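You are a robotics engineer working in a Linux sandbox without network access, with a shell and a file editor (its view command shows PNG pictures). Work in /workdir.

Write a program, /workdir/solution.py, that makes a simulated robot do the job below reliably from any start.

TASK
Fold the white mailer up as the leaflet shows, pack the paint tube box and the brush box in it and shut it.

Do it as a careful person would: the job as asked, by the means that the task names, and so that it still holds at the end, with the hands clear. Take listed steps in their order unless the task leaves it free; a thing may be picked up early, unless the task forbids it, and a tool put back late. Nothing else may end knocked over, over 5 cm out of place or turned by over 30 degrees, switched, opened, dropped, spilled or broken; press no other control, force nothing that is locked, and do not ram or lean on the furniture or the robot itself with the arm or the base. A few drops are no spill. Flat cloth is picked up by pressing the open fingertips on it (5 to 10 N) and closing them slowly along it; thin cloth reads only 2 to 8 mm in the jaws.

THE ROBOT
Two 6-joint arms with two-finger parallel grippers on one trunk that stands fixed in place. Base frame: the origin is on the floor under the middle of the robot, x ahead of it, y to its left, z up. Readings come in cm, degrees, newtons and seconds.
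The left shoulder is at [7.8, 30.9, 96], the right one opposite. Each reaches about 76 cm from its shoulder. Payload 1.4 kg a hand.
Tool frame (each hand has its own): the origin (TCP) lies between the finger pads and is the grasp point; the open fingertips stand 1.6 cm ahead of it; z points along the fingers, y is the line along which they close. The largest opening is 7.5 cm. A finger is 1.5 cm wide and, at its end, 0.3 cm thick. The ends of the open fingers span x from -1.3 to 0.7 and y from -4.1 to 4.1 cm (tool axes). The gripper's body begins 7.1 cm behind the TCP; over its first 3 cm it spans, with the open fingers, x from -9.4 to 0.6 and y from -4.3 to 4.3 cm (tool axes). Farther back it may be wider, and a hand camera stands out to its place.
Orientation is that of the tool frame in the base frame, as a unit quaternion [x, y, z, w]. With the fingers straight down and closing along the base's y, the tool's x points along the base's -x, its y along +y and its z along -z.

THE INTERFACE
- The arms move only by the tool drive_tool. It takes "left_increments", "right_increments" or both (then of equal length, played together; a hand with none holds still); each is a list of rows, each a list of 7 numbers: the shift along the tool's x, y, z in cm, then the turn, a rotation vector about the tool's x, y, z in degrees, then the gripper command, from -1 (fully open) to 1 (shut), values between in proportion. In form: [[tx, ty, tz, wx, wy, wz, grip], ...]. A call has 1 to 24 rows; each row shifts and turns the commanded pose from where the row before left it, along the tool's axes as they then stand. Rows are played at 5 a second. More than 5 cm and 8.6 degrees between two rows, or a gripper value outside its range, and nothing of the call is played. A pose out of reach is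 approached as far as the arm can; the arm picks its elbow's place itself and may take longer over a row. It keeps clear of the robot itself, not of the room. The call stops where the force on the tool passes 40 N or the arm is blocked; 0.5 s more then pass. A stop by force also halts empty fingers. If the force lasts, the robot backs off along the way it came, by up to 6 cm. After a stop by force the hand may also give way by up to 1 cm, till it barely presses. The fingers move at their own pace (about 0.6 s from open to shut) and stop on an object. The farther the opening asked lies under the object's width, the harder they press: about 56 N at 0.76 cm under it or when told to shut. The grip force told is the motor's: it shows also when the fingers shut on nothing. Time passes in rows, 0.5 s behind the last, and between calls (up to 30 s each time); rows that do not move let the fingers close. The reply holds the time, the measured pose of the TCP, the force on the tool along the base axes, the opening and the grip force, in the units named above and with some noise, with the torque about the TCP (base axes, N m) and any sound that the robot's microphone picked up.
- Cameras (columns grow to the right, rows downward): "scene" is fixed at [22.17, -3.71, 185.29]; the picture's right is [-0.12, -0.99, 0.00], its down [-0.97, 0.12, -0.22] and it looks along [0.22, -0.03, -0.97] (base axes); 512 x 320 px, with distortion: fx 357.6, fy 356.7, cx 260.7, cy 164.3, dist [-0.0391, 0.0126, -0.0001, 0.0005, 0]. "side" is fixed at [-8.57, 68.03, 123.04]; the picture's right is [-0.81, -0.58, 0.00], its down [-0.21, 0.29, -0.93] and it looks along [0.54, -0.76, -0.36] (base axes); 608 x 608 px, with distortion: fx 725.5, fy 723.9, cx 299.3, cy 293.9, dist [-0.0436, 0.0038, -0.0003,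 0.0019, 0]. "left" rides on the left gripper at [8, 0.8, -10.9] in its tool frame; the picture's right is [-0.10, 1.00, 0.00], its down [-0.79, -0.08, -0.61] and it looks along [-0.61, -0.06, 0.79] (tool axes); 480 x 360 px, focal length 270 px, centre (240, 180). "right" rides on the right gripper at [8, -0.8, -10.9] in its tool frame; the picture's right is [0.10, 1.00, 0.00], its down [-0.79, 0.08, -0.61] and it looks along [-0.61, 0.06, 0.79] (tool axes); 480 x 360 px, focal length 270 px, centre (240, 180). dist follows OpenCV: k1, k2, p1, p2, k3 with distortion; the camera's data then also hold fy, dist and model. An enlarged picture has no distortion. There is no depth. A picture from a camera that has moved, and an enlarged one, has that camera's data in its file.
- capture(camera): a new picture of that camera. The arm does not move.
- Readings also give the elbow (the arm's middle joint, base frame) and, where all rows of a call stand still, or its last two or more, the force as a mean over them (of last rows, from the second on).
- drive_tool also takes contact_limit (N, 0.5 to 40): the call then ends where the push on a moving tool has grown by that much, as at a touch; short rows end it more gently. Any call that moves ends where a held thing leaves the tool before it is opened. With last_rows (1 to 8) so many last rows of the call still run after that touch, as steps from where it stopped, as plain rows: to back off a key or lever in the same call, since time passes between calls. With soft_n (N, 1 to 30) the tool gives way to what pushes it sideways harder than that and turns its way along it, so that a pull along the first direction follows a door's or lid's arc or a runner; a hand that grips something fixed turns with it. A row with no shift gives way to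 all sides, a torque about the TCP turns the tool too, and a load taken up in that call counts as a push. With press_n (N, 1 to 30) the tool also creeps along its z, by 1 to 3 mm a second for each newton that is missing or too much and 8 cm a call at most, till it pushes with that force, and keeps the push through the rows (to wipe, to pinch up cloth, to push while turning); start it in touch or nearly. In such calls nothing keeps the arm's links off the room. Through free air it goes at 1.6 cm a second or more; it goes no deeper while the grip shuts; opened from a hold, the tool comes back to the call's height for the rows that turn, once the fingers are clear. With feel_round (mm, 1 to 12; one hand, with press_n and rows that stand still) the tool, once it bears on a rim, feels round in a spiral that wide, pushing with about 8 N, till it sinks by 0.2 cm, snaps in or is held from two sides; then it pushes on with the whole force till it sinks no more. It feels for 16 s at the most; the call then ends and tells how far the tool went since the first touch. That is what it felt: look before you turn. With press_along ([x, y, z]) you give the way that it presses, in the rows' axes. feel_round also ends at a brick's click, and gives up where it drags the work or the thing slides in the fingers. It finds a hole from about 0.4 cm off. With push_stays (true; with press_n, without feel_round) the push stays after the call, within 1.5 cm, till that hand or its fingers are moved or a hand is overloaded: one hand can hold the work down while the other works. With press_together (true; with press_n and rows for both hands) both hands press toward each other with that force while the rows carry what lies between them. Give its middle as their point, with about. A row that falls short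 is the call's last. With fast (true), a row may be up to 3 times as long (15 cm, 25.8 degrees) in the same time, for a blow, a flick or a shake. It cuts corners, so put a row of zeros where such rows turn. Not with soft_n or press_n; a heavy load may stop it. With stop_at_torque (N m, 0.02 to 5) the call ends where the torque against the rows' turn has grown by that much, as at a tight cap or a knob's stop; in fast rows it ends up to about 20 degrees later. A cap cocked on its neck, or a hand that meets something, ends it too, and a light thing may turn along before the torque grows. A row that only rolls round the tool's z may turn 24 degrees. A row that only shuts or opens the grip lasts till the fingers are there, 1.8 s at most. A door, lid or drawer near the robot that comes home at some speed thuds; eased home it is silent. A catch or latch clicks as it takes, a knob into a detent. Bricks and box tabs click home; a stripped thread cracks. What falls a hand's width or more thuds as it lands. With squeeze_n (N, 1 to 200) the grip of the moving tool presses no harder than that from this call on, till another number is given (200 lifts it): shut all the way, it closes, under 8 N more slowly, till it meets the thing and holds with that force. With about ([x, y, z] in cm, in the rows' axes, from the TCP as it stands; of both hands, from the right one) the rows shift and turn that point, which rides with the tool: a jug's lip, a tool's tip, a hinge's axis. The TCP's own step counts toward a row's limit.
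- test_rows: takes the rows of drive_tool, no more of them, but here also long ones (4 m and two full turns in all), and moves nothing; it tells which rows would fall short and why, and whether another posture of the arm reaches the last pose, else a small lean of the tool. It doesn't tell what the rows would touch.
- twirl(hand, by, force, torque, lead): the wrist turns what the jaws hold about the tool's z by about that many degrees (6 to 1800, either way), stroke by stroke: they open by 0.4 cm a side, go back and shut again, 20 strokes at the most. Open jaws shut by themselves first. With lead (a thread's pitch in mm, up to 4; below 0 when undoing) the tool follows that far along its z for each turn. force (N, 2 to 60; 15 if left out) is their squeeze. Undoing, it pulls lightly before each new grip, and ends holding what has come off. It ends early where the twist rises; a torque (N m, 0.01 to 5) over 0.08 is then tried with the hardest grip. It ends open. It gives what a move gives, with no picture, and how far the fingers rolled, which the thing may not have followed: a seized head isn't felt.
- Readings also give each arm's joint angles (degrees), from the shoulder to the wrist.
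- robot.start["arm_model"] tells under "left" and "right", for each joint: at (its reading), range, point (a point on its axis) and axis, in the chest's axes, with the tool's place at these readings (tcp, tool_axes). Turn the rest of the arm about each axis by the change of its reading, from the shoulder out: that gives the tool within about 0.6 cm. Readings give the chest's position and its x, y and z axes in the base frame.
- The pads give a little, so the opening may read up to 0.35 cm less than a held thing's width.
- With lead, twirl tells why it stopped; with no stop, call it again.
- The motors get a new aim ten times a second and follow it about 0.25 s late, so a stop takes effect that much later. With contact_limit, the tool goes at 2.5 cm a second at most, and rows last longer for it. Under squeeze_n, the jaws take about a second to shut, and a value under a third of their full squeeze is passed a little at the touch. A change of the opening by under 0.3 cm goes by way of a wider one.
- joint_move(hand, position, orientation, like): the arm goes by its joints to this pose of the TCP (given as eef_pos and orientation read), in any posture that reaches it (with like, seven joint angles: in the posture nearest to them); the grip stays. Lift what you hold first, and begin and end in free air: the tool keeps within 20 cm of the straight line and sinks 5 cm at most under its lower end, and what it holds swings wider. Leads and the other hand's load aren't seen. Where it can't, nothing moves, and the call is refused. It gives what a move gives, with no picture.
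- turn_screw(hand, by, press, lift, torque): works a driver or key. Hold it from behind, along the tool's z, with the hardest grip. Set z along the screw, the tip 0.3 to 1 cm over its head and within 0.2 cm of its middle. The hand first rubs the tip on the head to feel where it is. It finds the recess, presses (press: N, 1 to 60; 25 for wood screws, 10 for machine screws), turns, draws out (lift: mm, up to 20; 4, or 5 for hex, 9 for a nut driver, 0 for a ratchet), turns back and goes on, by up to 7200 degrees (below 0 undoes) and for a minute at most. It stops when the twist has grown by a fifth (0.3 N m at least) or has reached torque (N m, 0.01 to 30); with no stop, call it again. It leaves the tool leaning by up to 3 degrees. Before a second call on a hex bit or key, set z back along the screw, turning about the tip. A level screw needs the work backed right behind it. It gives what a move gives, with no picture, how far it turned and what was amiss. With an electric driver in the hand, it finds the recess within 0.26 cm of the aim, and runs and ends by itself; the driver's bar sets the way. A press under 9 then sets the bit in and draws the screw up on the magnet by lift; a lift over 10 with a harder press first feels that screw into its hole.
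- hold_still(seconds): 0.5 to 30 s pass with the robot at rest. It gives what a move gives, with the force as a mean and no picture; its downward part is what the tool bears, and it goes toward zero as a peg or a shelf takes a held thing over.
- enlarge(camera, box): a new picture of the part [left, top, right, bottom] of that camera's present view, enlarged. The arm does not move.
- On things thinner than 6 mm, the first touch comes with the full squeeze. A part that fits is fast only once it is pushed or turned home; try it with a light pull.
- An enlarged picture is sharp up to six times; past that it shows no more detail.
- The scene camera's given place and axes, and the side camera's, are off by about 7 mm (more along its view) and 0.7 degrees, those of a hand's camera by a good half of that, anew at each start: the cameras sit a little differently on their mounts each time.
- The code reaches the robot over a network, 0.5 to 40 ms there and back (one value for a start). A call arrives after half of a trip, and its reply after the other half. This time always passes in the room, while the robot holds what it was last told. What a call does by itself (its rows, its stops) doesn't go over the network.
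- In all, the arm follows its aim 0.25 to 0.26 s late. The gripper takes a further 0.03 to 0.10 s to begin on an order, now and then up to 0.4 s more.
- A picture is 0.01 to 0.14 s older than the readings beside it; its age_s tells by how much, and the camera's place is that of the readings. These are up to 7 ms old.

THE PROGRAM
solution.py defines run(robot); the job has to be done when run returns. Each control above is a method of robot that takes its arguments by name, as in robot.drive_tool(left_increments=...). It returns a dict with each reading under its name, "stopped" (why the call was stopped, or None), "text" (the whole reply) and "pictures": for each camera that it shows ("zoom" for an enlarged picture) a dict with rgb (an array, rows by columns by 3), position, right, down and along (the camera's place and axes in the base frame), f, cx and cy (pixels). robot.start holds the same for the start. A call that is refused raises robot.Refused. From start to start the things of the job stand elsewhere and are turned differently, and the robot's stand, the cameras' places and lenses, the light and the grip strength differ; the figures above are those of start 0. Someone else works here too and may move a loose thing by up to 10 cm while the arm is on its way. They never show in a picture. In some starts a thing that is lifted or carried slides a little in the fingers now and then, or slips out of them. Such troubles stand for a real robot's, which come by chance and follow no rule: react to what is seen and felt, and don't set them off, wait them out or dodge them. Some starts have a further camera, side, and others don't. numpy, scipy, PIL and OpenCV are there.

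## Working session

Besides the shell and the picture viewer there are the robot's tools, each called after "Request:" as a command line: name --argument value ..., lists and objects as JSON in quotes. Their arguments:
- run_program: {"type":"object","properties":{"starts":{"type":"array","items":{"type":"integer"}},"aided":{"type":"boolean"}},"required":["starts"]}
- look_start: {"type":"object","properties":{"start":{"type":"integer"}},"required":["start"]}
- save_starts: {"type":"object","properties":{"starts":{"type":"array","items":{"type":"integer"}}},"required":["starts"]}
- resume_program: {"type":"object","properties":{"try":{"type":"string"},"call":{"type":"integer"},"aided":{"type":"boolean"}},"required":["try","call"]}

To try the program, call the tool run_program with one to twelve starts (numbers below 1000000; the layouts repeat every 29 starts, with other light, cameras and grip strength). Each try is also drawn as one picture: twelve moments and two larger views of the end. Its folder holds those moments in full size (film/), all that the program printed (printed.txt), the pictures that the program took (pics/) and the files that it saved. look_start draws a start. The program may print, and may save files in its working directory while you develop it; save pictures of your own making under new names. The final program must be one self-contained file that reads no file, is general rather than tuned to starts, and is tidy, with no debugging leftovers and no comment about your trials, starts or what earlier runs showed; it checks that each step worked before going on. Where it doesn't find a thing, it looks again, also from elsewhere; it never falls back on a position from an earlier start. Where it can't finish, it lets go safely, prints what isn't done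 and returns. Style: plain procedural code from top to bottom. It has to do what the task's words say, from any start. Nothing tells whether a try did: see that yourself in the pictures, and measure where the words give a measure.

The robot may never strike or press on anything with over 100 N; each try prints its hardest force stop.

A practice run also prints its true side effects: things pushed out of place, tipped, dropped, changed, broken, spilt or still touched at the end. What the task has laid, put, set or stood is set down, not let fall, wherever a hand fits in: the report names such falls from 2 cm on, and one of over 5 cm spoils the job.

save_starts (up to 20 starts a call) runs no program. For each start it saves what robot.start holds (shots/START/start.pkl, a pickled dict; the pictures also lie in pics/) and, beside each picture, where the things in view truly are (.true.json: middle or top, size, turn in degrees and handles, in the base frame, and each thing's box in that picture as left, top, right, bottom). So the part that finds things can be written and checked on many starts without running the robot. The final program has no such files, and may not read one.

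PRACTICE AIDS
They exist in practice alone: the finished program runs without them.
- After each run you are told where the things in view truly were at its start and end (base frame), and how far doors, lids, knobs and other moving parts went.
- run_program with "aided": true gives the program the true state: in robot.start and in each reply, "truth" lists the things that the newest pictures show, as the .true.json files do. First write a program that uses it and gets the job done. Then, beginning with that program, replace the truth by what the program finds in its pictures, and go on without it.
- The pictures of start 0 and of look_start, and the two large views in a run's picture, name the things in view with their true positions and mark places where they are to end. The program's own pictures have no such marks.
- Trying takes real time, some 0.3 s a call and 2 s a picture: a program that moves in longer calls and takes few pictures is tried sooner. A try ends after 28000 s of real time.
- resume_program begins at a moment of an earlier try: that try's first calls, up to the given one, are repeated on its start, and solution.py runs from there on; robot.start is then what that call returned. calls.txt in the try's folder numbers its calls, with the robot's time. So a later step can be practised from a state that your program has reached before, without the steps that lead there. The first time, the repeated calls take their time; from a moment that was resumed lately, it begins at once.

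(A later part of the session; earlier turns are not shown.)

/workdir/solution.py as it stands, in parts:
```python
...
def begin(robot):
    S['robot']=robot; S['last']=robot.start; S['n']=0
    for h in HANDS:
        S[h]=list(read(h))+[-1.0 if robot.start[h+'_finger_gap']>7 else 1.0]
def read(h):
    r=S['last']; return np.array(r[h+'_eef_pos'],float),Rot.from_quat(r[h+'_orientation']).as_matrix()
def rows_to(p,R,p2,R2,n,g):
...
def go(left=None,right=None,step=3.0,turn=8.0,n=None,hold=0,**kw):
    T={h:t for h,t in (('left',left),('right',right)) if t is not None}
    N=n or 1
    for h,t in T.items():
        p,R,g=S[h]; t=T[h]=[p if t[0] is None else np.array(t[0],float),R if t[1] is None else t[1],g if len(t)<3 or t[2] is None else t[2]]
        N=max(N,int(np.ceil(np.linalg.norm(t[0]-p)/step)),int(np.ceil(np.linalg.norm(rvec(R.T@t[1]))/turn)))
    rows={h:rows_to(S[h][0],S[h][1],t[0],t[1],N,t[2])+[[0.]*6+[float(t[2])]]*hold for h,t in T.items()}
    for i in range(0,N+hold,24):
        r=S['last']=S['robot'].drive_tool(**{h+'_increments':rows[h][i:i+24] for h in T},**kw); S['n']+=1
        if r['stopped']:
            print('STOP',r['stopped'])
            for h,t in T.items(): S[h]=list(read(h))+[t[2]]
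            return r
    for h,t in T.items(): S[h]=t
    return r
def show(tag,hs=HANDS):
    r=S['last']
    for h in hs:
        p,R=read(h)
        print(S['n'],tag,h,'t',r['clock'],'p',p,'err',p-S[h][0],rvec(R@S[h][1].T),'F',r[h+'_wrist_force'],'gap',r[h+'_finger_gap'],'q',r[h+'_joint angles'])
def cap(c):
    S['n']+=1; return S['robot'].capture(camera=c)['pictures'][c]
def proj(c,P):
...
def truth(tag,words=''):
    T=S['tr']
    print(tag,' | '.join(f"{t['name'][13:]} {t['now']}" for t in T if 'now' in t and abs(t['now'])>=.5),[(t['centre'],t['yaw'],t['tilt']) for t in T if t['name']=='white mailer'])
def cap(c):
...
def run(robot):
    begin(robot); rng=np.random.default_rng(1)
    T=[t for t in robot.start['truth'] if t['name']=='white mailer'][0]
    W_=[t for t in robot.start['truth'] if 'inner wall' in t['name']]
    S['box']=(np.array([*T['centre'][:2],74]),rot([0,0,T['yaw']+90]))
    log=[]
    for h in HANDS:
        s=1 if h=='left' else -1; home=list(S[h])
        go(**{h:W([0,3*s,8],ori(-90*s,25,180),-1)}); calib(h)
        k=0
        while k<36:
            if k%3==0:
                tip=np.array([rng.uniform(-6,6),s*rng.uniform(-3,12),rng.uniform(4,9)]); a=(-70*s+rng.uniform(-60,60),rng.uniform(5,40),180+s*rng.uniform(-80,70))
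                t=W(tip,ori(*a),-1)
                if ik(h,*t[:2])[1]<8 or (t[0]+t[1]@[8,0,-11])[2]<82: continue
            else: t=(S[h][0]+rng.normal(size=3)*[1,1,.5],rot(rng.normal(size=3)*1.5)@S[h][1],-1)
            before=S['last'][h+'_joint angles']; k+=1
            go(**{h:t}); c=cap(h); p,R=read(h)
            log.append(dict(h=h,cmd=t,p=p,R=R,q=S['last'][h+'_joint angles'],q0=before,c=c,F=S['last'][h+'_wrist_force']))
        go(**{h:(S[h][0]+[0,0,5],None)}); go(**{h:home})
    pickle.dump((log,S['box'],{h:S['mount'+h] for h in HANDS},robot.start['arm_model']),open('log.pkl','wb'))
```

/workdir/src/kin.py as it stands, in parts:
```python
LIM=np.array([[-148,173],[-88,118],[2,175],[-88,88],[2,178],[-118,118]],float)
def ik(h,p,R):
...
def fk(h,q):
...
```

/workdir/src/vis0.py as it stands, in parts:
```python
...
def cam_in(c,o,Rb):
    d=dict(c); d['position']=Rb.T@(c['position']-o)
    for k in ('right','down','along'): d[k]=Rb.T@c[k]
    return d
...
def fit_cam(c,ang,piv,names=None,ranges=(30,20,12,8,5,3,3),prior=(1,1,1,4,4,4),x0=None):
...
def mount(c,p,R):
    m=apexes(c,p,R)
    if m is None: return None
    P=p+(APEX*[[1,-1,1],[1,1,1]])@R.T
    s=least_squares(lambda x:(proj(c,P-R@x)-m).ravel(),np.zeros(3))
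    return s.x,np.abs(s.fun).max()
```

```bash
cd /workdir; cat > src/lib1.py <<'E'
import time, pickle
import numpy as np, cv2
from scipy.spatial.transform import Rotation as Rot
np.set_printoptions(precision=2,suppress=True,linewidth=200)
S={}
HANDS=('left','right'); L_,R_=HANDS
SIDE={'left':1,'right':-1}
TIP=np.array([0.0,0,1.45])
LAG_UP=np.array([.29,.58,.52,.42,.38,.42]); LAG_DOWN=np.array([.29,.95,.55,.42,.4,.38])
def unit(v):
    v=np.asarray(v,float); return v/np.linalg.norm(v)
def rot(v): return Rot.from_rotvec(np.asarray(v,float),degrees=True).as_matrix()
def rvec(R): return Rot.from_matrix(R).as_rotvec(degrees=True)
def frame(z,x=None,y=None):
    z=unit(z)
    if y is None: y=np.cross(z,x)
    x=unit(np.cross(y,z)); return np.stack([x,np.cross(z,x),z],1)
def ori(az,tilt,xaz):
    a,b=np.radians([az,xaz])
    return rot(np.array([np.sin(a),-np.cos(a),0])*tilt)@frame([0,0,-1],x=[np.cos(b),np.sin(b),0])
def read(h):
    r=S['last']; return np.array(r[h+'_eef_pos'],float),Rot.from_quat(r[h+'_orientation']).as_matrix()
def true_pose(h,q,cal=None):
    cal=S[h]['cal'] if cal is None else cal
    p,R=fk(h,q+cal[:6]); R=R@rot(cal[9:12]); return p+cal[6:9]+R@TIP,R
def joints_for(h,tip,R):
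    cal=S[h]['cal']; q,m=ik(h,tip-R@TIP-cal[6:9],R@rot(-cal[9:12])); q=q-cal[:6]
    return q,min(m,(q-LIM[:,0]).min(),(LIM[:,1]-q).min())
def now(h): return true_pose(h,ik(h,*read(h))[0])
def tob(p,R=None):
    o,Rb=S['box']; return Rb.T@(p-o) if R is None else (Rb.T@(p-o),Rb.T@R)
def tipb(h): return tob(now(h)[0])
def rebase(h):
    H=S[h]; H['cmd']=read(h); H['aim']=now(h); H['q']=ik(h,*read(h))[0]; H['lead']=np.zeros(6)
def begin(robot):
    S['robot']=robot; S['last']=robot.start; S['n']=0
    for h in HANDS:
        S[h]={'cal':np.zeros(12),'shots':[],'g':1-2*robot.start[h+'_finger_gap']/7.5 if .3<robot.start[h+'_finger_gap']<7.3 else (-1. if robot.start[h+'_finger_gap']>7 else 1.)}; rebase(h)
def gap(x): return float(np.clip(1-2*x/7.5,-1,1))
def B(tip,R=None,g=None):
    o,Rb=S['box']; return (None if tip is None else o+Rb@np.array(tip,float),None if R is None else Rb@R,g)
def go(left=None,right=None,step=2.5,turn=6.0,n=1,hold=0,ff=1.0,**kw):
    T={h:(t if isinstance(t,list) else [t]) for h,t in (('left',left),('right',right)) if t is not None}
    K=max(len(t) for t in T.values()); way={h:[] for h in T}; cur={h:(*S[h]['aim'],S[h]['g']) for h in T}
    for k in range(K):
        N=n; nxt={}
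        for h,t in T.items():
            t=t[min(k,len(t)-1)]; t=tuple(t)+(None,)*(3-len(t))
            nxt[h]=[a if b is None else b for a,b in zip(cur[h],t)]
            N=max(N,int(np.ceil(np.linalg.norm(nxt[h][0]-cur[h][0])/step-1e-6)),int(np.ceil(np.linalg.norm(rvec(cur[h][1].T@nxt[h][1]))/turn-1e-6)))
        for h in T:
            p,R,g=cur[h]; w=rvec(R.T@nxt[h][1])
            way[h]+=[(p+(nxt[h][0]-p)*f,R@rot(w*f),nxt[h][2]) for f in np.arange(1,N+1)/N]
        cur=nxt
    rows={}
    for h in T:
        H=S[h]; rows[h]=[]; p0,R0=H['cmd']; worst=99
        for tip,R,g in way[h]+[way[h][-1]]*hold:
            q,m=joints_for(h,tip,R); d=q-H['q']; worst=min(worst,m)
            H['lead']=np.clip(H['lead']+d*6,-LAG_DOWN*ff,LAG_UP*ff); H['q']=q
            p,Rc=fk(h,q+H['lead'])
            rows[h].append([*map(float,R0.T@(p-p0)),*map(float,rvec(R0.T@Rc)),float(g)]); p0,R0=p,Rc
        if worst<2.5: print('MARGIN',h,worst,q)
        H['cmd']=(p0,R0); H['aim']=(tip,R); H['g']=g
    for i in range(0,len(rows[h]),24):
        r=S['last']=S['robot'].drive_tool(**{h+'_increments':rows[h][i:i+24] for h in T},**kw); S['n']+=1
        odd=[l for l in r['text'].split('\n') if not l.startswith(('clock','left','right','chest','truth'))]
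        if odd: print(S['n'],'TEXT',odd)
        if r['stopped']:
            for h in T: rebase(h)
            break
    return r
def show(tag,hs=HANDS):
    r=S['last']
    for h in hs:
        print(S['n'],tag,h[0],'tip',tipb(h),'err',S['box'][1].T@(now(h)[0]-S[h]['aim'][0]),'F',(S['box'][1].T@r[h+'_wrist_force']).round(1),'gap',r[h+'_finger_gap'],'m%.0f'%ik(h,*read(h))[1])
def cap(c):
    S['n']+=1; r=S['robot'].capture(camera=c); S['tr']=r.get('truth',[]); return r['pictures'][c]
SHORT={'right ':'R','left ':'L','front ear':'fe','back ear':'be','outer wall':'out','inner wall':'in','wall top':'top',' wall':'','lid wing':'wing'}
def truth(tag,T=None):
    T=S['tr'] if T is None else T; s=' '.join(f"{t['name'][13:]}={t['now']:.0f}" for t in sorted(T,key=lambda t:t['name']) if 'now' in t and abs(t['now'])>=.5)
    for a,b in SHORT.items(): s=s.replace(a,b)
    print(S['n'],tag,s,[(t['centre'],t['yaw'],t['tilt']) for t in T if t['name']=='white mailer'])
def look(tag,*cams):
    T={}
    for c in cams or ('right',):
        cap(c); T.update({t['name']:t for t in S['tr']})
    S['tr']=list(T.values()); truth(tag)
def true_box():
    t=[t for t in S['tr'] if t['name']=='white mailer'][0]
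    S['box']=(np.array([*t['centre'][:2],74]),rot([0,0,t['yaw']+90]))
def proj(c,P):
    d=np.asarray(P,float)-c['position']
    z=d@c['along']; x=d@c['right']/z; y=d@c['down']/z
    if c.get('dist') is not None:
        k1,k2,p1,p2,k3=c['dist']; r=x*x+y*y; g=1+k1*r+k2*r*r+k3*r**3
        x,y=x*g+2*p1*x*y+p2*(r+2*x*x), y*g+p1*(r+2*y*y)+2*p2*x*y
    return np.stack([c['f']*x+c['cx'],c.get('fy',c['f'])*y+c['cy']],-1)
def zoom(cam,P,rad):
    c=S.setdefault('cam_'+cam,None) or cap(cam); S['cam_'+cam]=c
    q=proj(c,P); w=rad*c['f']/((np.array(P)-c['position'])@c['along']); H,W=c['rgb'].shape[:2]
    wx=w*W/H
    b=[int(max(0,q[0]-wx)),int(max(0,q[1]-w)),int(min(W,q[0]+wx)),int(min(H,q[1]+w))]
    S['n']+=1; r=S['robot'].enlarge(camera=cam,box=b); S['tr']=r.get('truth',[])
    return r['pictures']['zoom']
def hand_cam(h):
    c=cap(h); p,R=read(h); tip,Rt=now(h)
    if 'mount' not in S[h]:
        m=mount(c,p,R); print('mount',h,m); S[h]['mount']=m[0]
    c['position']=tip+Rt@(R.T@(c['position']-p)+S[h]['mount']-TIP)
    for k in ('right','down','along'): c[k]=Rt@R.T@c[k]
    return c
def calib(h,ang={},names=None):
    o,Rb=S['box']; c=hand_cam(h); tip,R=now(h); H=S[h]
    x,cc,q,m=fit_cam(cam_in(c,o,Rb),ang,tob(tip),names)
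    H['shots'].append((ik(h,*read(h))[0],tip+Rb@x[:3],rot(Rb@x[3:])@R))
    def res(cal):
        e=[cal/([1.5]*6+[1.]*3+[.5]*3)]
        for qq,p,R in H['shots']:
            p2,R2=true_pose(h,qq,cal); e+=[(p2-p)/.1,rvec(R2@R.T)/.25]
        return np.concatenate(e)
    H['cal']=least_squares(res,H['cal']).x; H['aim']=true_pose(h,H['q'])
    print('calib',h,x,q[:2])
def setup():
    S['tr']=S['robot'].start['truth']; true_box()
    for k,(tip,a) in enumerate((([0,7,8],(90,22,180)),([0,9,5],(60,25,130)),([0,12,5],(20,15,220)))):
        go(**{h:B(np.array(tip)*[1,s,1],ori(-a[0]*s,a[1],a[2]*s),-1) for h,s in SIDE.items()})
        for h in HANDS: calib(h)
    print('CAL',{h:(S[h]['cal'].round(3).tolist(),S[h]['mount'].round(3).tolist()) for h in HANDS})
E
cat > src/e2.py <<'E'
def run(robot):
    begin(robot); setup()
    RL=ori(-90,30,180); RR=ori(90,5,180)
    go(left=B([0,2,2],RL,1),right=B([0,-19.6,2],RR,1)); show('pre')
    for z in (.5,0,-.3):
        go(left=B([0,2,z*5-.5 if z<.2 else z]),right=B([0,-19.6,z]),step=.5); show('down')
    def arc(r,a,up=0,u=0): a=np.radians(a); return [u,-8.3-r*np.cos(a),.15+r*np.sin(a)+up]
    go(right=B([0,-19.6,0.05]),step=.5); show('up',[R_])
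    go(right=B([0,-18.2,0.05]),step=.4); show('push',[R_]); look('')
    for a0,a1 in ((0,10),(10,20),(20,30)):
        go(right=[B(arc(9.9,a,-.1)) for a in np.linspace(a0,a1,6)]); show('arc',[R_]); look('arc')
    go(right=B(arc(13,28))); look('free')
    RR=ori(90,35,180)
    go(right=B([0,-21,.6],RR)); show('low',[R_])
    go(right=B([0,-16,.6]),step=1); show('under',[R_]); look('under')
    for a in (45,60,90):
        go(right=[B(arc(4,b)) for b in np.linspace(10,a,6)]); show('arc',[R_]); look('arc %d'%a)
        go(right=B([0,-18,.6])); look('free')
        go(right=B([0,-15,.6]))
    robot.hold_still(seconds=20); look('later')
E
cat > b.sh <<'E'
cat src/lib1.py src/kin.py src/vis0.py src/$1.py > solution.py; python3 -m py_compile solution.py
E
cat > p.sh <<'E'
d=$(ls -d runs/* | tail -1); echo $d; cat $d/printed.txt | head -${1:-200}
E
sh b.sh e2
```

```text
(no output)
```

Request:
run_program --starts '[0]' --aided true

```text
start 0: the program ran to its end; ended at 67 s after 44 calls; force stops 0; side effects: mailer is still touched; picture: runs/011_start0/film.png
truly, at the start (base frame, cm): white mailer middle [41.1, -4.9, 74.1], turned -91.0 degrees; paint tube box middle [55.9, -25.3, 76.0], turned -133.0 degrees; white mailer inside top [41.5, -4.9, 74.3], turned -91.0 degrees; brush box middle [56.6, 11.4, 75.5], turned -61.0 degrees; white mailer right inner wall middle [40.9, -21.2, 74.1], turned to 0.0 degrees (shut 90.0, open 0.0); white mailer left inner wall middle [41.3, 11.4, 74.1], turned to -0.0 degrees (shut 90.0, open 0.0); white mailer left wall top middle [41.2, 8.7, 74.1], turned to -0.0 degrees (shut 90.0, open 0.0); white mailer right wall top middle [40.9, -18.5, 74.1], turned to -0.0 degrees (shut 90.0, open 0.0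)
truly, at the end (base frame, cm): white mailer middle [41.2, -5.5, 74.1], turned -91.0 degrees; paint tube box middle [55.9, -25.3, 76.0], turned -133.0 degrees; white mailer inside top [41.6, -5.5, 74.3], turned -91.0 degrees; brush box middle [56.6, 11.4, 75.5], turned -61.0 degrees; white mailer right inner wall middle [41.0, -21.8, 74.2], turned to 0.3 degrees (shut 90.0, open 0.0); white mailer right wall top middle [41.0, -19.1, 74.2], turned to -0.3 degrees (shut 90.0, open 0.0); white mailer right outer wall middle [41.0, -16.3, 74.2], turned to 0.0 degrees (shut 90.0, open 0.0); white mailer back wall middle [48.1, -5.6, 74.1], turned to 0.0 degrees (shut 90.0, open 0.0); white mailer front wall middle [34.4, -5.4, 74.2], turned to 0.1 degrees (shut 90.0, open 0.0); white mailer left outer wall middle [41.3, 5.3, 74.1], turned to 0.0 degrees (shut 90.0, open 0.0); white mailer right front ear middle [34.4, -15.2, 74.2], turned to -0.0 degrees (shut 90.0, open 0.0); white mailer right back ear middle [47.7, -15.4, 74.2], turned to 0.0 degrees (shut 90.0, open 0.0); white mailer left back ear middle [48.0, 4.3, 74.2], turned to 0.0 degrees (shut 90.0, open 0.0); white mailer left front ear middle [34.6, 4.5, 74.2], turned to 0.0 degrees (shut 90.0, open 0.0); white mailer left wall top middle [41.4, 8.1, 74.2], turned to -0.0 degrees (shut 90.0, open 0.0); white mailer left inner wall middle [41.4, 10.8, 74.2], turned to -0.0 degrees (shut 90.0, open 0.0)
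truly, parts that move: white mailer right inner wall turns from 90 (shut) to 0 (open) degrees: 0 at the start, 0 to 1.1 on the way, 0.3 at the end; white mailer left inner wall turns from 90 (shut) to 0 (open) degrees: -0 at the start, -0 to -0 on the way, -0 at the end; white mailer left wall top turns from 90 (shut) to 0 (open) degrees: -0 at the start, -0 to -0 on the way, -0 at the end; white mailer right wall top turns from 90 (shut) to 0 (open) degrees: -0 at the start, -0.3 to 1 on the way, -0.3 at the end; white mailer left outer wall turns from 90 (shut) to 0 (open) degrees: -0 at the start, -0 to -0 on the way, 0 at the end; white mailer right outer wall turns from 90 (shut) to 0 (open) degrees: -0 at the start, -0 to 0.2 on the way, 0 at the end; white mailer left back ear turns from 90 (shut) to 0 (open) degrees: 0 at the start, 0 to 0 on the way, 0 at the end; white mailer right back ear turns from 90 (shut) to 0 (open) degrees: 0 at the start, 0 to 0 on the way, 0 at the end
 0.43] (147, 1.0)
CAL {'left': ([-0.24, 0.211, 0.589, 2.372, -0.346, -0.451, 1.328, 0.081, -0.125, 0.142, 0.245, 0.118], [0.818, -0.06, -0.532]), 'right': ([-0.871, -0.258, 0.51, 0.057, 0.06, 1.094, -0.012, 0.38, -0.094, -0.107, 0.411, 0.138], [-0.257, 0.382, 0.563])}
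10 pre l tip [0.01 1.97 2.12] err [ 0.01 -0.03  0.12] F [ 0.2  1.1 -0.6] gap 0.0 m63
10 pre r tip [ -0.06 -19.6    2.07] err [-0.06  0.    0.07] F [-2.4  0.9  0.4] gap 0.02 m49
11 down l tip [-0.18  1.94  0.48] err [-0.18 -0.06 -0.02] F [-0.5  1.1  0.4] gap 0.0 m63
11 down r tip [ -0.05 -19.62   0.57] err [-0.05 -0.02  0.07] F [1.  0.6 0.1] gap 0.02 m52
12 down l tip [-0.14  1.76  0.25] err [-0.14 -0.24  0.75] F [-0.4  2.   2.9] gap 0.0 m63
12 down r tip [ -0.08 -19.65   0.04] err [-0.08 -0.05  0.04] F [-0.   0.2  1.1] gap 0.02 m53
13 down l tip [-0.07  1.56  0.09] err [-0.07 -0.44  2.09] F [-2.5  4.8  8.8] gap 0.0 m61
13 down r tip [ -0.06 -19.65   0.  ] err [-0.06 -0.05  0.3 ] F [-0.2  1.4  3.8] gap 0.02 m53
14 up r tip [ -0.15 -19.67   0.1 ] err [-0.15 -0.07  0.05] F [-0.9 -0.2 -0.6] gap 0.02 m52
15 push r tip [ -0.11 -19.33   0.12] err [-0.11 -1.13  0.07] F [-0.8 -2.   1. ] gap 0.02 m51
16   [([41.1, -5.2, 74.1], -91.0, 0)]
17 arc r tip [ -0.15 -18.53   1.68] err [-0.15 -0.48 -0.09] F [-0.1 -0.  -1.8] gap 0.02 m49
18 arc Rin=1 Rtop=1 [([41.1, -5.2, 74.1], -91.0, 0)]
19 arc r tip [ -0.   -17.9    3.51] err [-0.   -0.29  0.08] F [ 0.6 -0.6 -0.7] gap 0.02 m46
20 arc Rin=1 Rtop=1 [([41.1, -5.3, 74.1], -91.0, 0)]
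21 arc r tip [  0.04 -17.09   5.  ] err [ 0.04 -0.22 -0.  ] F [ 0.  -0.3  0.2] gap 0.02 m43
22 arc Rin=1 Rtop=1 [([41.1, -5.3, 74.1], -91.0, 0)]
24 free Rin=1 Rtop=1 [([41.1, -5.3, 74.1], -91.0, 0)]
25 low r tip [ -0.07 -21.12   0.74] err [-0.07 -0.12  0.14] F [-0.9  0.1  0.1] gap 0.02 m48
26 under r tip [ -0.08 -16.08   0.51] err [-0.08 -0.08 -0.09] F [ 1.6  0.  -0.4] gap 0.02 m54
27 under  [([41.1, -5.3, 74.1], -91.0, 0)]
28 arc r tip [ -0.04 -11.09   2.99] err [-0.04  0.03  0.01] F [ 0.  -0.2 -0.4] gap 0.02 m53
29 arc 45  [([41.1, -5.3, 74.1], -91.0, 0)]
31 free  [([41.2, -5.3, 74.1], -91.0, 0)]
33 arc r tip [ -0.04 -10.28   3.61] err [-0.04  0.02 -0.  ] F [ 0.3 -0.1 -0.7] gap 0.02 m53
34 arc 60  [([41.2, -5.4, 74.1], -91.0, 0)]
36 free  [([41.2, -5.4, 74.1], -91.0, 0)]
38 arc r tip [ 0.16 -8.23  4.34] err [0.16 0.07 0.19] F [ 0.7 -0.4 -0.8] gap 0.02 m54
39 arc 90  [([41.2, -5.4, 74.1], -91.0, 0)]
41 free  [([41.2, -5.4, 74.1], -91.0, 0)]
43 later  [([41.2, -5.5, 74.1], -91.0, 0)]
```

```bash
cd /workdir; sh p.sh 24
```

```text
runs/011_start0
mount left (array([ 0.82, -0.06, -0.53]), np.float64(0.24117101050768497))
calib left [ 0.17  0.91 -0.38  1.1   2.89 -0.29] (296, 0.9932432432432432)
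mount right (array([-0.26,  0.38,  0.56]), np.float64(0.34846460724983785))
calib right [ 0.   -0.26 -0.09 -0.15  0.99 -1.99] (277, 0.9963898916967509)
calib left [ 0.    0.02 -0.3   0.06  0.46 -0.16] (297, 0.9932659932659933)
calib right [-0.   -0.02 -0.01 -0.31  0.2  -0.21] (271, 0.996309963099631)
calib left [ 0.04 -0.29 -0.   -0.33 -0.1  -0.44] (154, 0.987012987012987)
calib right [-0.01  0.31  0.    0.49 -0.04  0.43] (147, 1.0)
CAL {'left': ([-0.24, 0.211, 0.589, 2.372, -0.346, -0.451, 1.328, 0.081, -0.125, 0.142, 0.245, 0.118], [0.818, -0.06, -0.532]), 'right': ([-0.871, -0.258, 0.51, 0.057, 0.06, 1.094, -0.012, 0.38, -0.094, -0.107, 0.411, 0.138], [-0.257, 0.382, 0.563])}
10 pre l tip [0.01 1.97 2.12] err [ 0.01 -0.03  0.12] F [ 0.2  1.1 -0.6] gap 0.0 m63
10 pre r tip [ -0.06 -19.6    2.07] err [-0.06  0.    0.07] F [-2.4  0.9  0.4] gap 0.02 m49
11 down l tip [-0.18  1.94  0.48] err [-0.18 -0.06 -0.02] F [-0.5  1.1  0.4] gap 0.0 m63
11 down r tip [ -0.05 -19.62   0.57] err [-0.05 -0.02  0.07] F [1.  0.6 0.1] gap 0.02 m52
12 down l tip [-0.14  1.76  0.25] err [-0.14 -0.24  0.75] F [-0.4  2.   2.9] gap 0.0 m63
12 down r tip [ -0.08 -19.65   0.04] err [-0.08 -0.05  0.04] F [-0.   0.2  1.1] gap 0.02 m53
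13 down l tip [-0.07  1.56  0.09] err [-0.07 -0.44  2.09] F [-2.5  4.8  8.8] gap 0.0 m61
13 down r tip [ -0.06 -19.65   0.  ] err [-0.06 -0.05  0.3 ] F [-0.2  1.4  3.8] gap 0.02 m53
14 up r tip [ -0.15 -19.67   0.1 ] err [-0.15 -0.07  0.05] F [-0.9 -0.2 -0.6] gap 0.02 m52
15 push r tip [ -0.11 -19.33   0.12] err [-0.11 -1.13  0.07] F [-0.8 -2.   1. ] gap 0.02 m51
16   [([41.1, -5.2, 74.1], -91.0, 0)]
17 arc r tip [ -0.15 -18.53   1.68] err [-0.15 -0.48 -0.09] F [-0.1 -0.  -1.8] gap 0.02 m49
18 arc Rin=1 Rtop=1 [([41.1, -5.2, 74.1], -91.0, 0)]
19 arc r tip [ -0.   -17.9    3.51] err [-0.   -0.29  0.08] F [ 0.6 -0.6 -0.7] gap 0.02 m46
20 arc Rin=1 Rtop=1 [([41.1, -5.3, 74.1], -91.0, 0)]
```

```bash
cd /workdir; python3 - <<'E'
s=open('src/lib1.py').read()
s=s.replace("""def B(tip,R=None,g=None):
    o,Rb=S['box']; return (None if tip is None else o+Rb@np.array(tip,float),None if R is None else Rb@R,g)""","""def B(tip,R=None,g=None,F=None):
    o,Rb=S['box']; return (None if tip is None else o+Rb@np.array(tip,float),None if R is None else Rb@R,g,None if F is None else Rb@np.array(F,float))
KP=np.array([80,80,80,10,10,10.])
def jac(h,q):
    p,R=fk(h,q); J=[]
    for d in np.eye(6)*.01:
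        p2,R2=fk(h,q+d); J.append((p2+R2@TIP-p-R@TIP)/np.radians(.01)/100)
    return np.array(J)""")
s=s.replace("(*S[h]['aim'],S[h]['g']) for","(*S[h]['aim'],S[h]['g'],S[h]['F']) for").replace("(3-len(t))","(4-len(t))")
s=s.replace("p,R,g=cur[h]; w","p,R,g,F=cur[h]; w").replace("R@rot(w*f),nxt[h][2]) for","R@rot(w*f),nxt[h][2],F+(nxt[h][3]-F)*f) for")
s=s.replace("for tip,R,g in way[h]","for tip,R,g,F in way[h]").replace("p,Rc=fk(h,q+H['lead'])","p,Rc=fk(h,q+H['lead']+(np.degrees(jac(h,q)@F/KP) if F.any() else 0))")
s=s.replace("H['g']=g\n","H['g']=g; H['F']=F\n").replace("H['lead']=np.zeros(6)","H['lead']=np.zeros(6); H['F']=np.zeros(3)")
s+='''
def preset(cal):
    S['tr']=S['robot'].start['truth']; true_box()
    for h in HANDS: S[h]['cal']=np.array(cal[h][0]); S[h]['mount']=np.array(cal[h][1]); rebase(h)
CAL0={'left': ([-0.24, 0.211, 0.589, 2.372, -0.346, -0.451, 1.328, 0.081, -0.125, 0.142, 0.245, 0.118], [0.818, -0.06, -0.532]), 'right': ([-0.871, -0.258, 0.51, 0.057, 0.06, 1.094, -0.012, 0.38, -0.094, -0.107, 0.411, 0.138], [-0.257, 0.382, 0.563])}
Z3=(0,0,0)
'''
open('src/lib1.py','w').write(s)
E
cat > src/e2.py <<'E'
def run(robot):
    begin(robot); preset(CAL0)
    RL=ori(-90,30,180); RR=ori(90,20,180)
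    go(left=[B([0,2,8],RL,1),B([0,2,1])],right=[B([2.4,-19.6,8],RR,1),B([2.4,-19.4,1])]); show('pre')
    go(left=[B([0,2,.3]),B(None,F=[0,0,-8])],right=B([2.4,-19.2,0.03]),step=.3,n=2); show('down')
    def arc(r,a,up=0,u=2.4): a=np.radians(a); return [u,-8.3-r*np.cos(a),.15+r*np.sin(a)+up]
    def push(a,fr,ft): a=np.radians(a); return [0,fr*np.cos(a)+ft*np.sin(a),-fr*np.sin(a)+ft*np.cos(a)]
    go(right=B([2.4,-18.7,0.03],F=[0,3,0]),n=4); show('push',[R_]); look('')
    a0=0
    for a1 in (2,5,10,15,20,30):
        go(right=[B(arc(10.4,a,-.15),F=push(a,3,.3)) for a in np.linspace(a0,a1,4)[1:]]); show('arc',[R_]); look('arc %d'%a1); a0=a1
    go(right=B(arc(13,28),F=Z3)); look('free')
    RR=ori(90,35,180)
    go(right=B([0,-21,.6],RR)); show('low',[R_])
    go(right=B([0,-16,.6]),step=1); show('under',[R_]); look('under')
    for a in (45,60,90):
        go(right=[B(arc(4,b,u=0)) for b in np.linspace(10,a,6)]); show('arc',[R_]); look('arc %d'%a)
        go(right=B([0,-18,.6])); look('free')
        go(right=B([0,-15,.6]))
    robot.hold_still(seconds=20); look('later')
E
sh b.sh e2
```

```text
(no output)
```

Request:
run_program --starts '[0]' --aided true

```text
start 0: the program ran to its end; ended at 53 s after 38 calls; force stops 0; side effects: mailer is still touched; picture: runs/012_start0/film.png
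truly, at the start (base frame, cm): white mailer middle [41.1, -4.9, 74.1], turned -91.0 degrees; paint tube box middle [55.9, -25.3, 76.0], turned -133.0 degrees; white mailer inside top [41.5, -4.9, 74.3], turned -91.0 degrees; brush box middle [56.6, 11.4, 75.5], turned -61.0 degrees; white mailer right inner wall middle [40.9, -21.2, 74.1], turned to 0.0 degrees (shut 90.0, open 0.0); white mailer left inner wall middle [41.3, 11.4, 74.1], turned to -0.0 degrees (shut 90.0, open 0.0); white mailer left wall top middle [41.2, 8.7, 74.1], turned to -0.0 degrees (shut 90.0, open 0.0); white mailer right wall top middle [40.9, -18.5, 74.1], turned to -0.0 degrees (shut 90.0, open 0.0)
truly, at the end (base frame, cm): white mailer middle [41.1, -4.9, 74.1], turned -91.0 degrees; paint tube box middle [55.9, -25.3, 76.0], turned -133.0 degrees; white mailer inside top [41.5, -4.9, 74.3], turned -91.0 degrees; brush box middle [56.6, 11.4, 75.5], turned -61.0 degrees; white mailer right inner wall middle [40.9, -21.2, 74.2], turned to 0.2 degrees (shut 90.0, open 0.0); white mailer right wall top middle [40.9, -18.4, 74.2], turned to -0.2 degrees (shut 90.0, open 0.0); white mailer right outer wall middle [40.9, -15.7, 74.2], turned to 0.0 degrees (shut 90.0, open 0.0); white mailer back wall middle [47.9, -4.9, 74.1], turned to 0.0 degrees (shut 90.0, open 0.0); white mailer front wall middle [34.2, -4.8, 74.2], turned to 0.1 degrees (shut 90.0, open 0.0); white mailer left outer wall middle [41.2, 5.9, 74.1], turned to 0.0 degrees (shut 90.0, open 0.0); white mailer right back ear middle [47.6, -14.8, 74.2], turned to 0.0 degrees (shut 90.0, open 0.0); white mailer right front ear middle [34.3, -14.6, 74.2], turned to 0.0 degrees (shut 90.0, open 0.0); white mailer left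 back ear middle [47.9, 4.9, 74.2], turned to 0.0 degrees (shut 90.0, open 0.0); white mailer left front ear middle [34.5, 5.1, 74.2], turned to 0.0 degrees (shut 90.0, open 0.0); white mailer left wall top middle [41.2, 8.7, 74.2], turned to -0.0 degrees (shut 90.0, open 0.0); white mailer left inner wall middle [41.3, 11.4, 74.2], turned to -0.0 degrees (shut 90.0, open 0.0)
truly, parts that move: white mailer right inner wall turns from 90 (shut) to 0 (open) degrees: 0 at the start, 0 to 0.2 on the way, 0.2 at the end; white mailer left inner wall turns from 90 (shut) to 0 (open) degrees: -0 at the start, -0 to -0 on the way, -0 at the end; white mailer left wall top turns from 90 (shut) to 0 (open) degrees: -0 at the start, -0 to -0 on the way, -0 at the end; white mailer right wall top turns from 90 (shut) to 0 (open) degrees: -0 at the start, -0.2 to -0 on the way, -0.2 at the end; white mailer back wall turns from 90 (shut) to 0 (open) degrees: -0 at the start, -0 to -0 on the way, 0 at the end; white mailer front wall turns from 90 (shut) to 0 (open) degrees: 0 at the start, 0 to 0.1 on the way, 0.1 at the end; white mailer left outer wall turns from 90 (shut) to 0 (open) degrees: -0 at the start, -0 to -0 on the way, 0 at the end; white mailer right outer wall turns from 90 (shut) to 0 (open) degrees: -0 at the start, -0 to 0.3 on the way, 0 at the end
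1 pre l tip [-0.15  1.87  1.18] err [-0.15 -0.13  0.18] F [0.3 0.5 0.9] gap 0.01 m63
1 pre r tip [  2.51 -19.31   1.06] err [0.11 0.09 0.06] F [-0.1 -0.6  0.7] gap 0.02 m48
2 down l tip [-0.19  2.04  0.04] err [-0.19  0.04 -0.26] F [ 0.5 -0.9  9. ] gap 0.01 m64
2 down r tip [  2.42 -19.18   0.11] err [0.02 0.02 0.08] F [-0.6 -0.4  0.3] gap 0.02 m50
3 push r tip [  2.36 -18.61   0.08] err [-0.04  0.09  0.05] F [ 1.1 -3.6  2.3] gap 0.02 m50
4   [([41.1, -4.9, 74.1], -91.0, 0)]
5 arc r tip [  2.2  -17.47   0.67] err [-0.2   1.22  0.31] F [-0.8  0.4 -0.2] gap 0.02 m50
6 arc 2  [([41.1, -4.9, 74.1], -91.0, 0)]
7 arc r tip [  2.37 -17.37   1.21] err [-0.03  1.29  0.31] F [ 0.2  0.3 -0.5] gap 0.02 m48
8 arc 5  [([41.1, -4.9, 74.1], -91.0, 0)]
9 arc r tip [  2.41 -17.34   2.06] err [0.01 1.2  0.25] F [ 0.  -0.6  0.2] gap 0.02 m47
10 arc 10  [([41.1, -4.9, 74.1], -91.0, 0)]
11 arc r tip [  2.48 -17.12   2.98] err [0.08 1.22 0.29] F [ 0.5 -0.4 -1. ] gap 0.02 m46
12 arc 15  [([41.1, -4.9, 74.1], -91.0, 0)]
13 arc r tip [  2.3  -16.82   3.8 ] err [-0.1   1.25  0.24] F [-1.6  0.5 -0.2] gap 0.02 m45
14 arc 20  [([41.1, -4.9, 74.1], -91.0, 0)]
15 arc r tip [  2.17 -16.13   5.31] err [-0.23  1.18  0.11] F [ 0.5 -0.6 -0.3] gap 0.02 m43
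16 arc 30  [([41.1, -4.9, 74.1], -91.0, 0)]
18 free  [([41.1, -4.9, 74.1], -91.0, 0)]
19 low r tip [ -0.01 -21.06   0.67] err [-0.01 -0.06  0.07] F [0.5 0.2 0. ] gap 0.02 m48
20 under r tip [ -0.13 -16.07   0.59] err [-0.13 -0.07 -0.01] F [ 0.7 -0.5  0.4] gap 0.02 m53
21 under  [([41.1, -4.9, 74.1], -91.0, 0)]
22 arc r tip [ -0.02 -11.15   3.08] err [-0.02 -0.02  0.1 ] F [ 0.3  0.  -0.3] gap 0.02 m53
23 arc 45  [([41.1, -4.9, 74.1], -91.0, 0)]
25 free  [([41.1, -4.9, 74.1], -91.0, 0)]
27 arc r tip [ -0.04 -10.27   3.7 ] err [-0.04  0.03  0.09] F [ 2.5 -0.4  0. ] gap 0.02 m53
28 arc 60  [([41.1, -4.9, 74.1], -91.0, 0)]
30 free  [([41.1, -4.9, 74.1], -91.0, 0)]
32 arc r tip [-0.08 -8.34  4.12] err [-0.08 -0.04 -0.03] F [-0.8 -0.  -0.5] gap 0.02 m54
33 arc 90  [([41.1, -4.9, 74.1], -91.0, 0)]
35 free  [([41.1, -4.9, 74.1], -91.0, 0)]
37 later  [([41.1, -4.9, 74.1], -91.0, 0)]
```

```bash
cd /workdir; cat > src/e2.py <<'E'
def run(robot):
    begin(robot); preset(CAL0)
    RL=ori(-90,30,180); RR=ori(30,35,230)
    go(left=[B([2.5,4,8],RL,1),B([2.5,4,1])],right=[B([-14,-5,8],RR,1),B([-14,-5,3])]); show('pre')
    go(left=[B([2.5,4,.3]),B(None,F=[0,0,-4])],step=.3,n=2); show('down',[L_])
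    go(left=B([0.5,4,.3],F=[-1.5,0,-4]),step=.4); go(left=B(None,F=[0,0,-8])); show('down',[L_]); look(''); true_box()
    def arc(r,a,up=0,v=-4): a=np.radians(a); return [-4.4-r*np.cos(a),v,.15+r*np.sin(a)+up]
    def push(a,fr,ft): a=np.radians(a); return [fr*np.cos(a)+ft*np.sin(a),0,-fr*np.sin(a)+ft*np.cos(a)]
    go(right=[B([-11,-4,-1.5]),B([-8.4,-4,-1.5])],step=1); show('in',[R_]); look('')
    go(right=B([-8.0,-4,0]),step=.5); show('in',[R_]); look('')
    go(right=B([-7.8,-4,1]),step=.5); show('in',[R_]); look('')
    a0=15
    for a in (30,45,60,90,120,150):
        go(right=[B(arc(3.6,b)) for b in np.linspace(a0,a,5)]); show('arc',[R_]); look('arc %d'%a)
        a0=max(10,a-70)
        go(right=[B(arc(3.6,b)) for b in np.linspace(a,a0,5)]); look('free')
    go(right=B(arc(6,30))); look('free')
    robot.hold_still(seconds=20); look('later')
E
sh b.sh e2
```

```text
(no output)
```

Request:
run_program --starts '[0]' --aided true

```text
start 0: the program ran to its end; ended at 55 s after 39 calls; force stops 0; side effects: none; picture: runs/013_start0/film.png
truly, at the start (base frame, cm): white mailer middle [41.1, -4.9, 74.1], turned -91.0 degrees; paint tube box middle [55.9, -25.3, 76.0], turned -133.0 degrees; white mailer inside top [41.5, -4.9, 74.3], turned -91.0 degrees; brush box middle [56.6, 11.4, 75.5], turned -61.0 degrees; white mailer right inner wall middle [40.9, -21.2, 74.1], turned to 0.0 degrees (shut 90.0, open 0.0); white mailer left inner wall middle [41.3, 11.4, 74.1], turned to -0.0 degrees (shut 90.0, open 0.0); white mailer left wall top middle [41.2, 8.7, 74.1], turned to -0.0 degrees (shut 90.0, open 0.0); white mailer right wall top middle [40.9, -18.5, 74.1], turned to -0.0 degrees (shut 90.0, open 0.0)
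truly, at the end (base frame, cm): white mailer middle [41.1, -4.9, 74.1], turned -91.0 degrees; paint tube box middle [55.9, -25.3, 76.0], turned -133.0 degrees; white mailer inside top [41.5, -4.9, 74.3], turned -91.0 degrees; brush box middle [56.6, 11.4, 75.5], turned -61.0 degrees; white mailer left outer wall middle [41.2, 5.9, 74.1], turned to -0.0 degrees (shut 90.0, open 0.0); white mailer left front ear middle [34.5, 5.1, 74.1], turned to -0.0 degrees (shut 90.0, open 0.0); white mailer left wall top middle [41.2, 8.7, 74.1], turned to -0.0 degrees (shut 90.0, open 0.0); white mailer left back ear middle [47.9, 4.9, 74.1], turned to 0.0 degrees (shut 90.0, open 0.0); white mailer front wall middle [34.3, -4.8, 74.1], turned to 0.0 degrees (shut 90.0, open 0.0); white mailer left inner wall middle [41.3, 11.4, 74.1], turned to -0.0 degrees (shut 90.0, open 0.0); white mailer right front ear middle [34.3, -14.6, 74.1], turned to -0.0 degrees (shut 90.0, open 0.0); white mailer back wall middle [47.9, -5.0, 74.1], turned to -0.0 degrees (shut 90.0, open 0.0); white mailer right outer wall middle [40.9, -15.7, 74.1], turned to -0.0 degrees (shut 90.0, open 0.0); white mailer left lid wing middle [54.8, 3.9, 74.1], turned to 0.0 degrees (shut 90.0, open 0.0); white mailer right wall top middle [40.9, -18.5, 74.1], turned to -0.0 degrees (shut 90.0, open 0.0); white mailer lid middle [54.6, -5.0, 74.1], turned to -0.0 degrees (shut 90.0, open 0.0)
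truly, parts that move: white mailer right inner wall turns from 90 (shut) to 0 (open) degrees: 0 at the start, 0 to 0 on the way, 0 at the end; white mailer left inner wall turns from 90 (shut) to 0 (open) degrees: -0 at the start, -0 to -0 on the way, -0 at the end; white mailer left wall top turns from 90 (shut) to 0 (open) degrees: -0 at the start, -0 to -0 on the way, -0 at the end; white mailer right wall top turns from 90 (shut) to 0 (open) degrees: -0 at the start, -0 to -0 on the way, -0 at the end; white mailer back wall turns from 90 (shut) to 0 (open) degrees: -0 at the start, -0 to -0 on the way, -0 at the end; white mailer left back ear turns from 90 (shut) to 0 (open) degrees: 0 at the start, 0 to 0 on the way, 0 at the end; white mailer left outer wall turns from 90 (shut) to 0 (open) degrees: -0 at the start, -0 to -0 on the way, -0 at the end; white mailer right front ear turns from 90 (shut) to 0 (open) degrees: -0 at the start, -0 to -0 on the way, -0 at the end
1 pre l tip [2.63 3.83 5.79] err [ 0.13 -0.17  4.79] F [1.4 0.2 0.8] gap 0.01 m55
1 pre r tip [-14.    -4.9    6.99] err [-0.    0.1   3.99] F [ 0.  -1.1  0.4] gap 0.02 m24
2 down l tip [1.51 4.72 3.42] err [-0.99  0.72  3.12] F [-0.2 -0.7  0.9] gap 0.01 m56
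4 down l tip [-1.13  6.01  2.3 ] err [-1.63  2.01  2.  ] F [-0.5  0.3 -0.1] gap 0.01 m58
5   [([41.1, -4.9, 74.1], -91.0, 0)]
6 in r tip [-8.28 -3.71  2.42] err [0.12 0.29 3.92] F [-0.6 -0.5 -0.5] gap 0.02 m31
7   [([41.1, -4.9, 74.1], -91.0, 0)]
8 in r tip [-7.73 -3.67  4.11] err [0.27 0.33 4.11] F [-0.3  0.5 -2.1] gap 0.02 m32
9   [([41.1, -4.9, 74.1], -91.0, 0)]
10 in r tip [-7.51 -3.6   5.08] err [0.29 0.4  4.08] F [-0.3  0.1 -1.8] gap 0.02 m33
11   [([41.1, -4.9, 74.1], -91.0, 0)]
12 arc r tip [-7.28 -3.57  6.05] err [0.24 0.43 4.1 ] F [ 0.2  1.2 -0.4] gap 0.02 m35
13 arc 30  [([41.1, -4.9, 74.1], -91.0, 0)]
15 free  [([41.1, -4.9, 74.1], -91.0, 0)]
16 arc r tip [-6.62 -3.67  6.86] err [0.33 0.33 4.17] F [-0.1  0.5 -1.6] gap 0.02 m36
17 arc 45  [([41.1, -4.9, 74.1], -91.0, 0)]
19 free  [([41.1, -4.9, 74.1], -91.0, 0)]
20 arc r tip [-5.95 -3.65  7.23] err [0.25 0.35 3.96] F [ 0.1 -0.7 -0.2] gap 0.02 m38
21 arc 60  [([41.1, -4.9, 74.1], -91.0, 0)]
23 free  [([41.1, -4.9, 74.1], -91.0, 0)]
24 arc r tip [-4.27 -3.6   7.76] err [0.13 0.4  4.01] F [-1.1  0.3 -0.5] gap 0.02 m41
25 arc 90  [([41.1, -4.9, 74.1], -91.0, 0)]
27 free  [([41.1, -4.9, 74.1], -91.0, 0)]
28 arc r tip [-2.37 -3.85  7.28] err [0.23 0.15 4.01] F [-1.7 -0.4  0.3] gap 0.02 m44
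29 arc 120  [([41.1, -4.9, 74.1], -91.0, 0)]
31 free  [([41.1, -4.9, 74.1], -91.0, 0)]
32 arc r tip [-1.14 -3.75  5.98] err [0.15 0.25 4.03] F [-2.5 -0.7  0.2] gap 0.02 m46
33 arc 150  [([41.1, -4.9, 74.1], -91.0, 0)]
35 free  [([41.1, -4.9, 74.1], -91.0, 0)]
37 free  [([41.1, -4.9, 74.1], -91.0, 0)]
38 later  [([41.1, -4.9, 74.1], -91.0, 0)]
```

```bash
cd /workdir; python3 - <<'E'
s=open('src/lib1.py').read()
s=s.replace("if not l.startswith(('clock','left','right','chest','truth'))]","if not l.startswith(('clock','left_','right_','chest','truth','left joints allow','right joints allow'))]")
open('src/lib1.py','w').write(s)
E
cat > src/e2.py <<'E'
def run(robot):
    begin(robot); preset(CAL0)
    RL=ori(-90,30,180)
    go(left=[B([0,2,8],RL,1),B([0,2,1])],right=B([0,-19,8],ori(90,10,180),gap(3))); show('pre')
    go(left=[B([0,2,.3]),B(None,F=[0,0,-8])],step=.3,n=2)
    def arc(r,a,up=0,u=2.4): a=np.radians(a); return np.array([u,-8.3-r*np.cos(a),.15+r*np.sin(a)+up])
    def push(a,fr,ft): a=np.radians(a); return [0,fr*np.cos(a)+ft*np.sin(a),-fr*np.sin(a)+ft*np.cos(a)]
    for lean,f in ((10,2),(10,1),(10,4),(25,2),(40,2)):
        RR=ori(90,lean,180); d=RR[:,1]*1.5; low=.22*np.sin(np.radians(lean))
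        go(right=[B(d+[2.4,-19.2,2],RR,F=Z3),B(d+[2.4,-19.0,.6])])
        go(right=[B(d+[2.4,-18.9,low]),B(None,F=[0,0,-1.])],step=.3,n=2); print(tipb(R_)-d)
        go(right=B(d+[2.4,-18.55,low],F=[0,f,-.7]),n=4); print(tipb(R_)-d,S['last']['right_wrist_force'])
        go(right=[B(d+arc(10.25,a,low-.15),F=push(a,f,.3)) for a in np.linspace(0,8,5)]); print(tipb(R_)-d,S['last']['right_wrist_force']); look('lean %d f %d'%(lean,f))
        go(right=B(d+arc(12,8),F=Z3)); look('free')
        go(right=[B(d+[2.4,-20,4]),B(d+[2.4,-17,4]),B(d+[2.4,-17,.2]),B(d+[2.4,-17,2])])
    go(left=B([0,2,8],F=Z3))
    RR=ori(30,35,230)
    go(right=[B([-14,-5,8],RR,1),B([-14,-5,3])]); show('pre'); print(S['last']['text'])
E
sh b.sh e2
```

```text
(no output)
```

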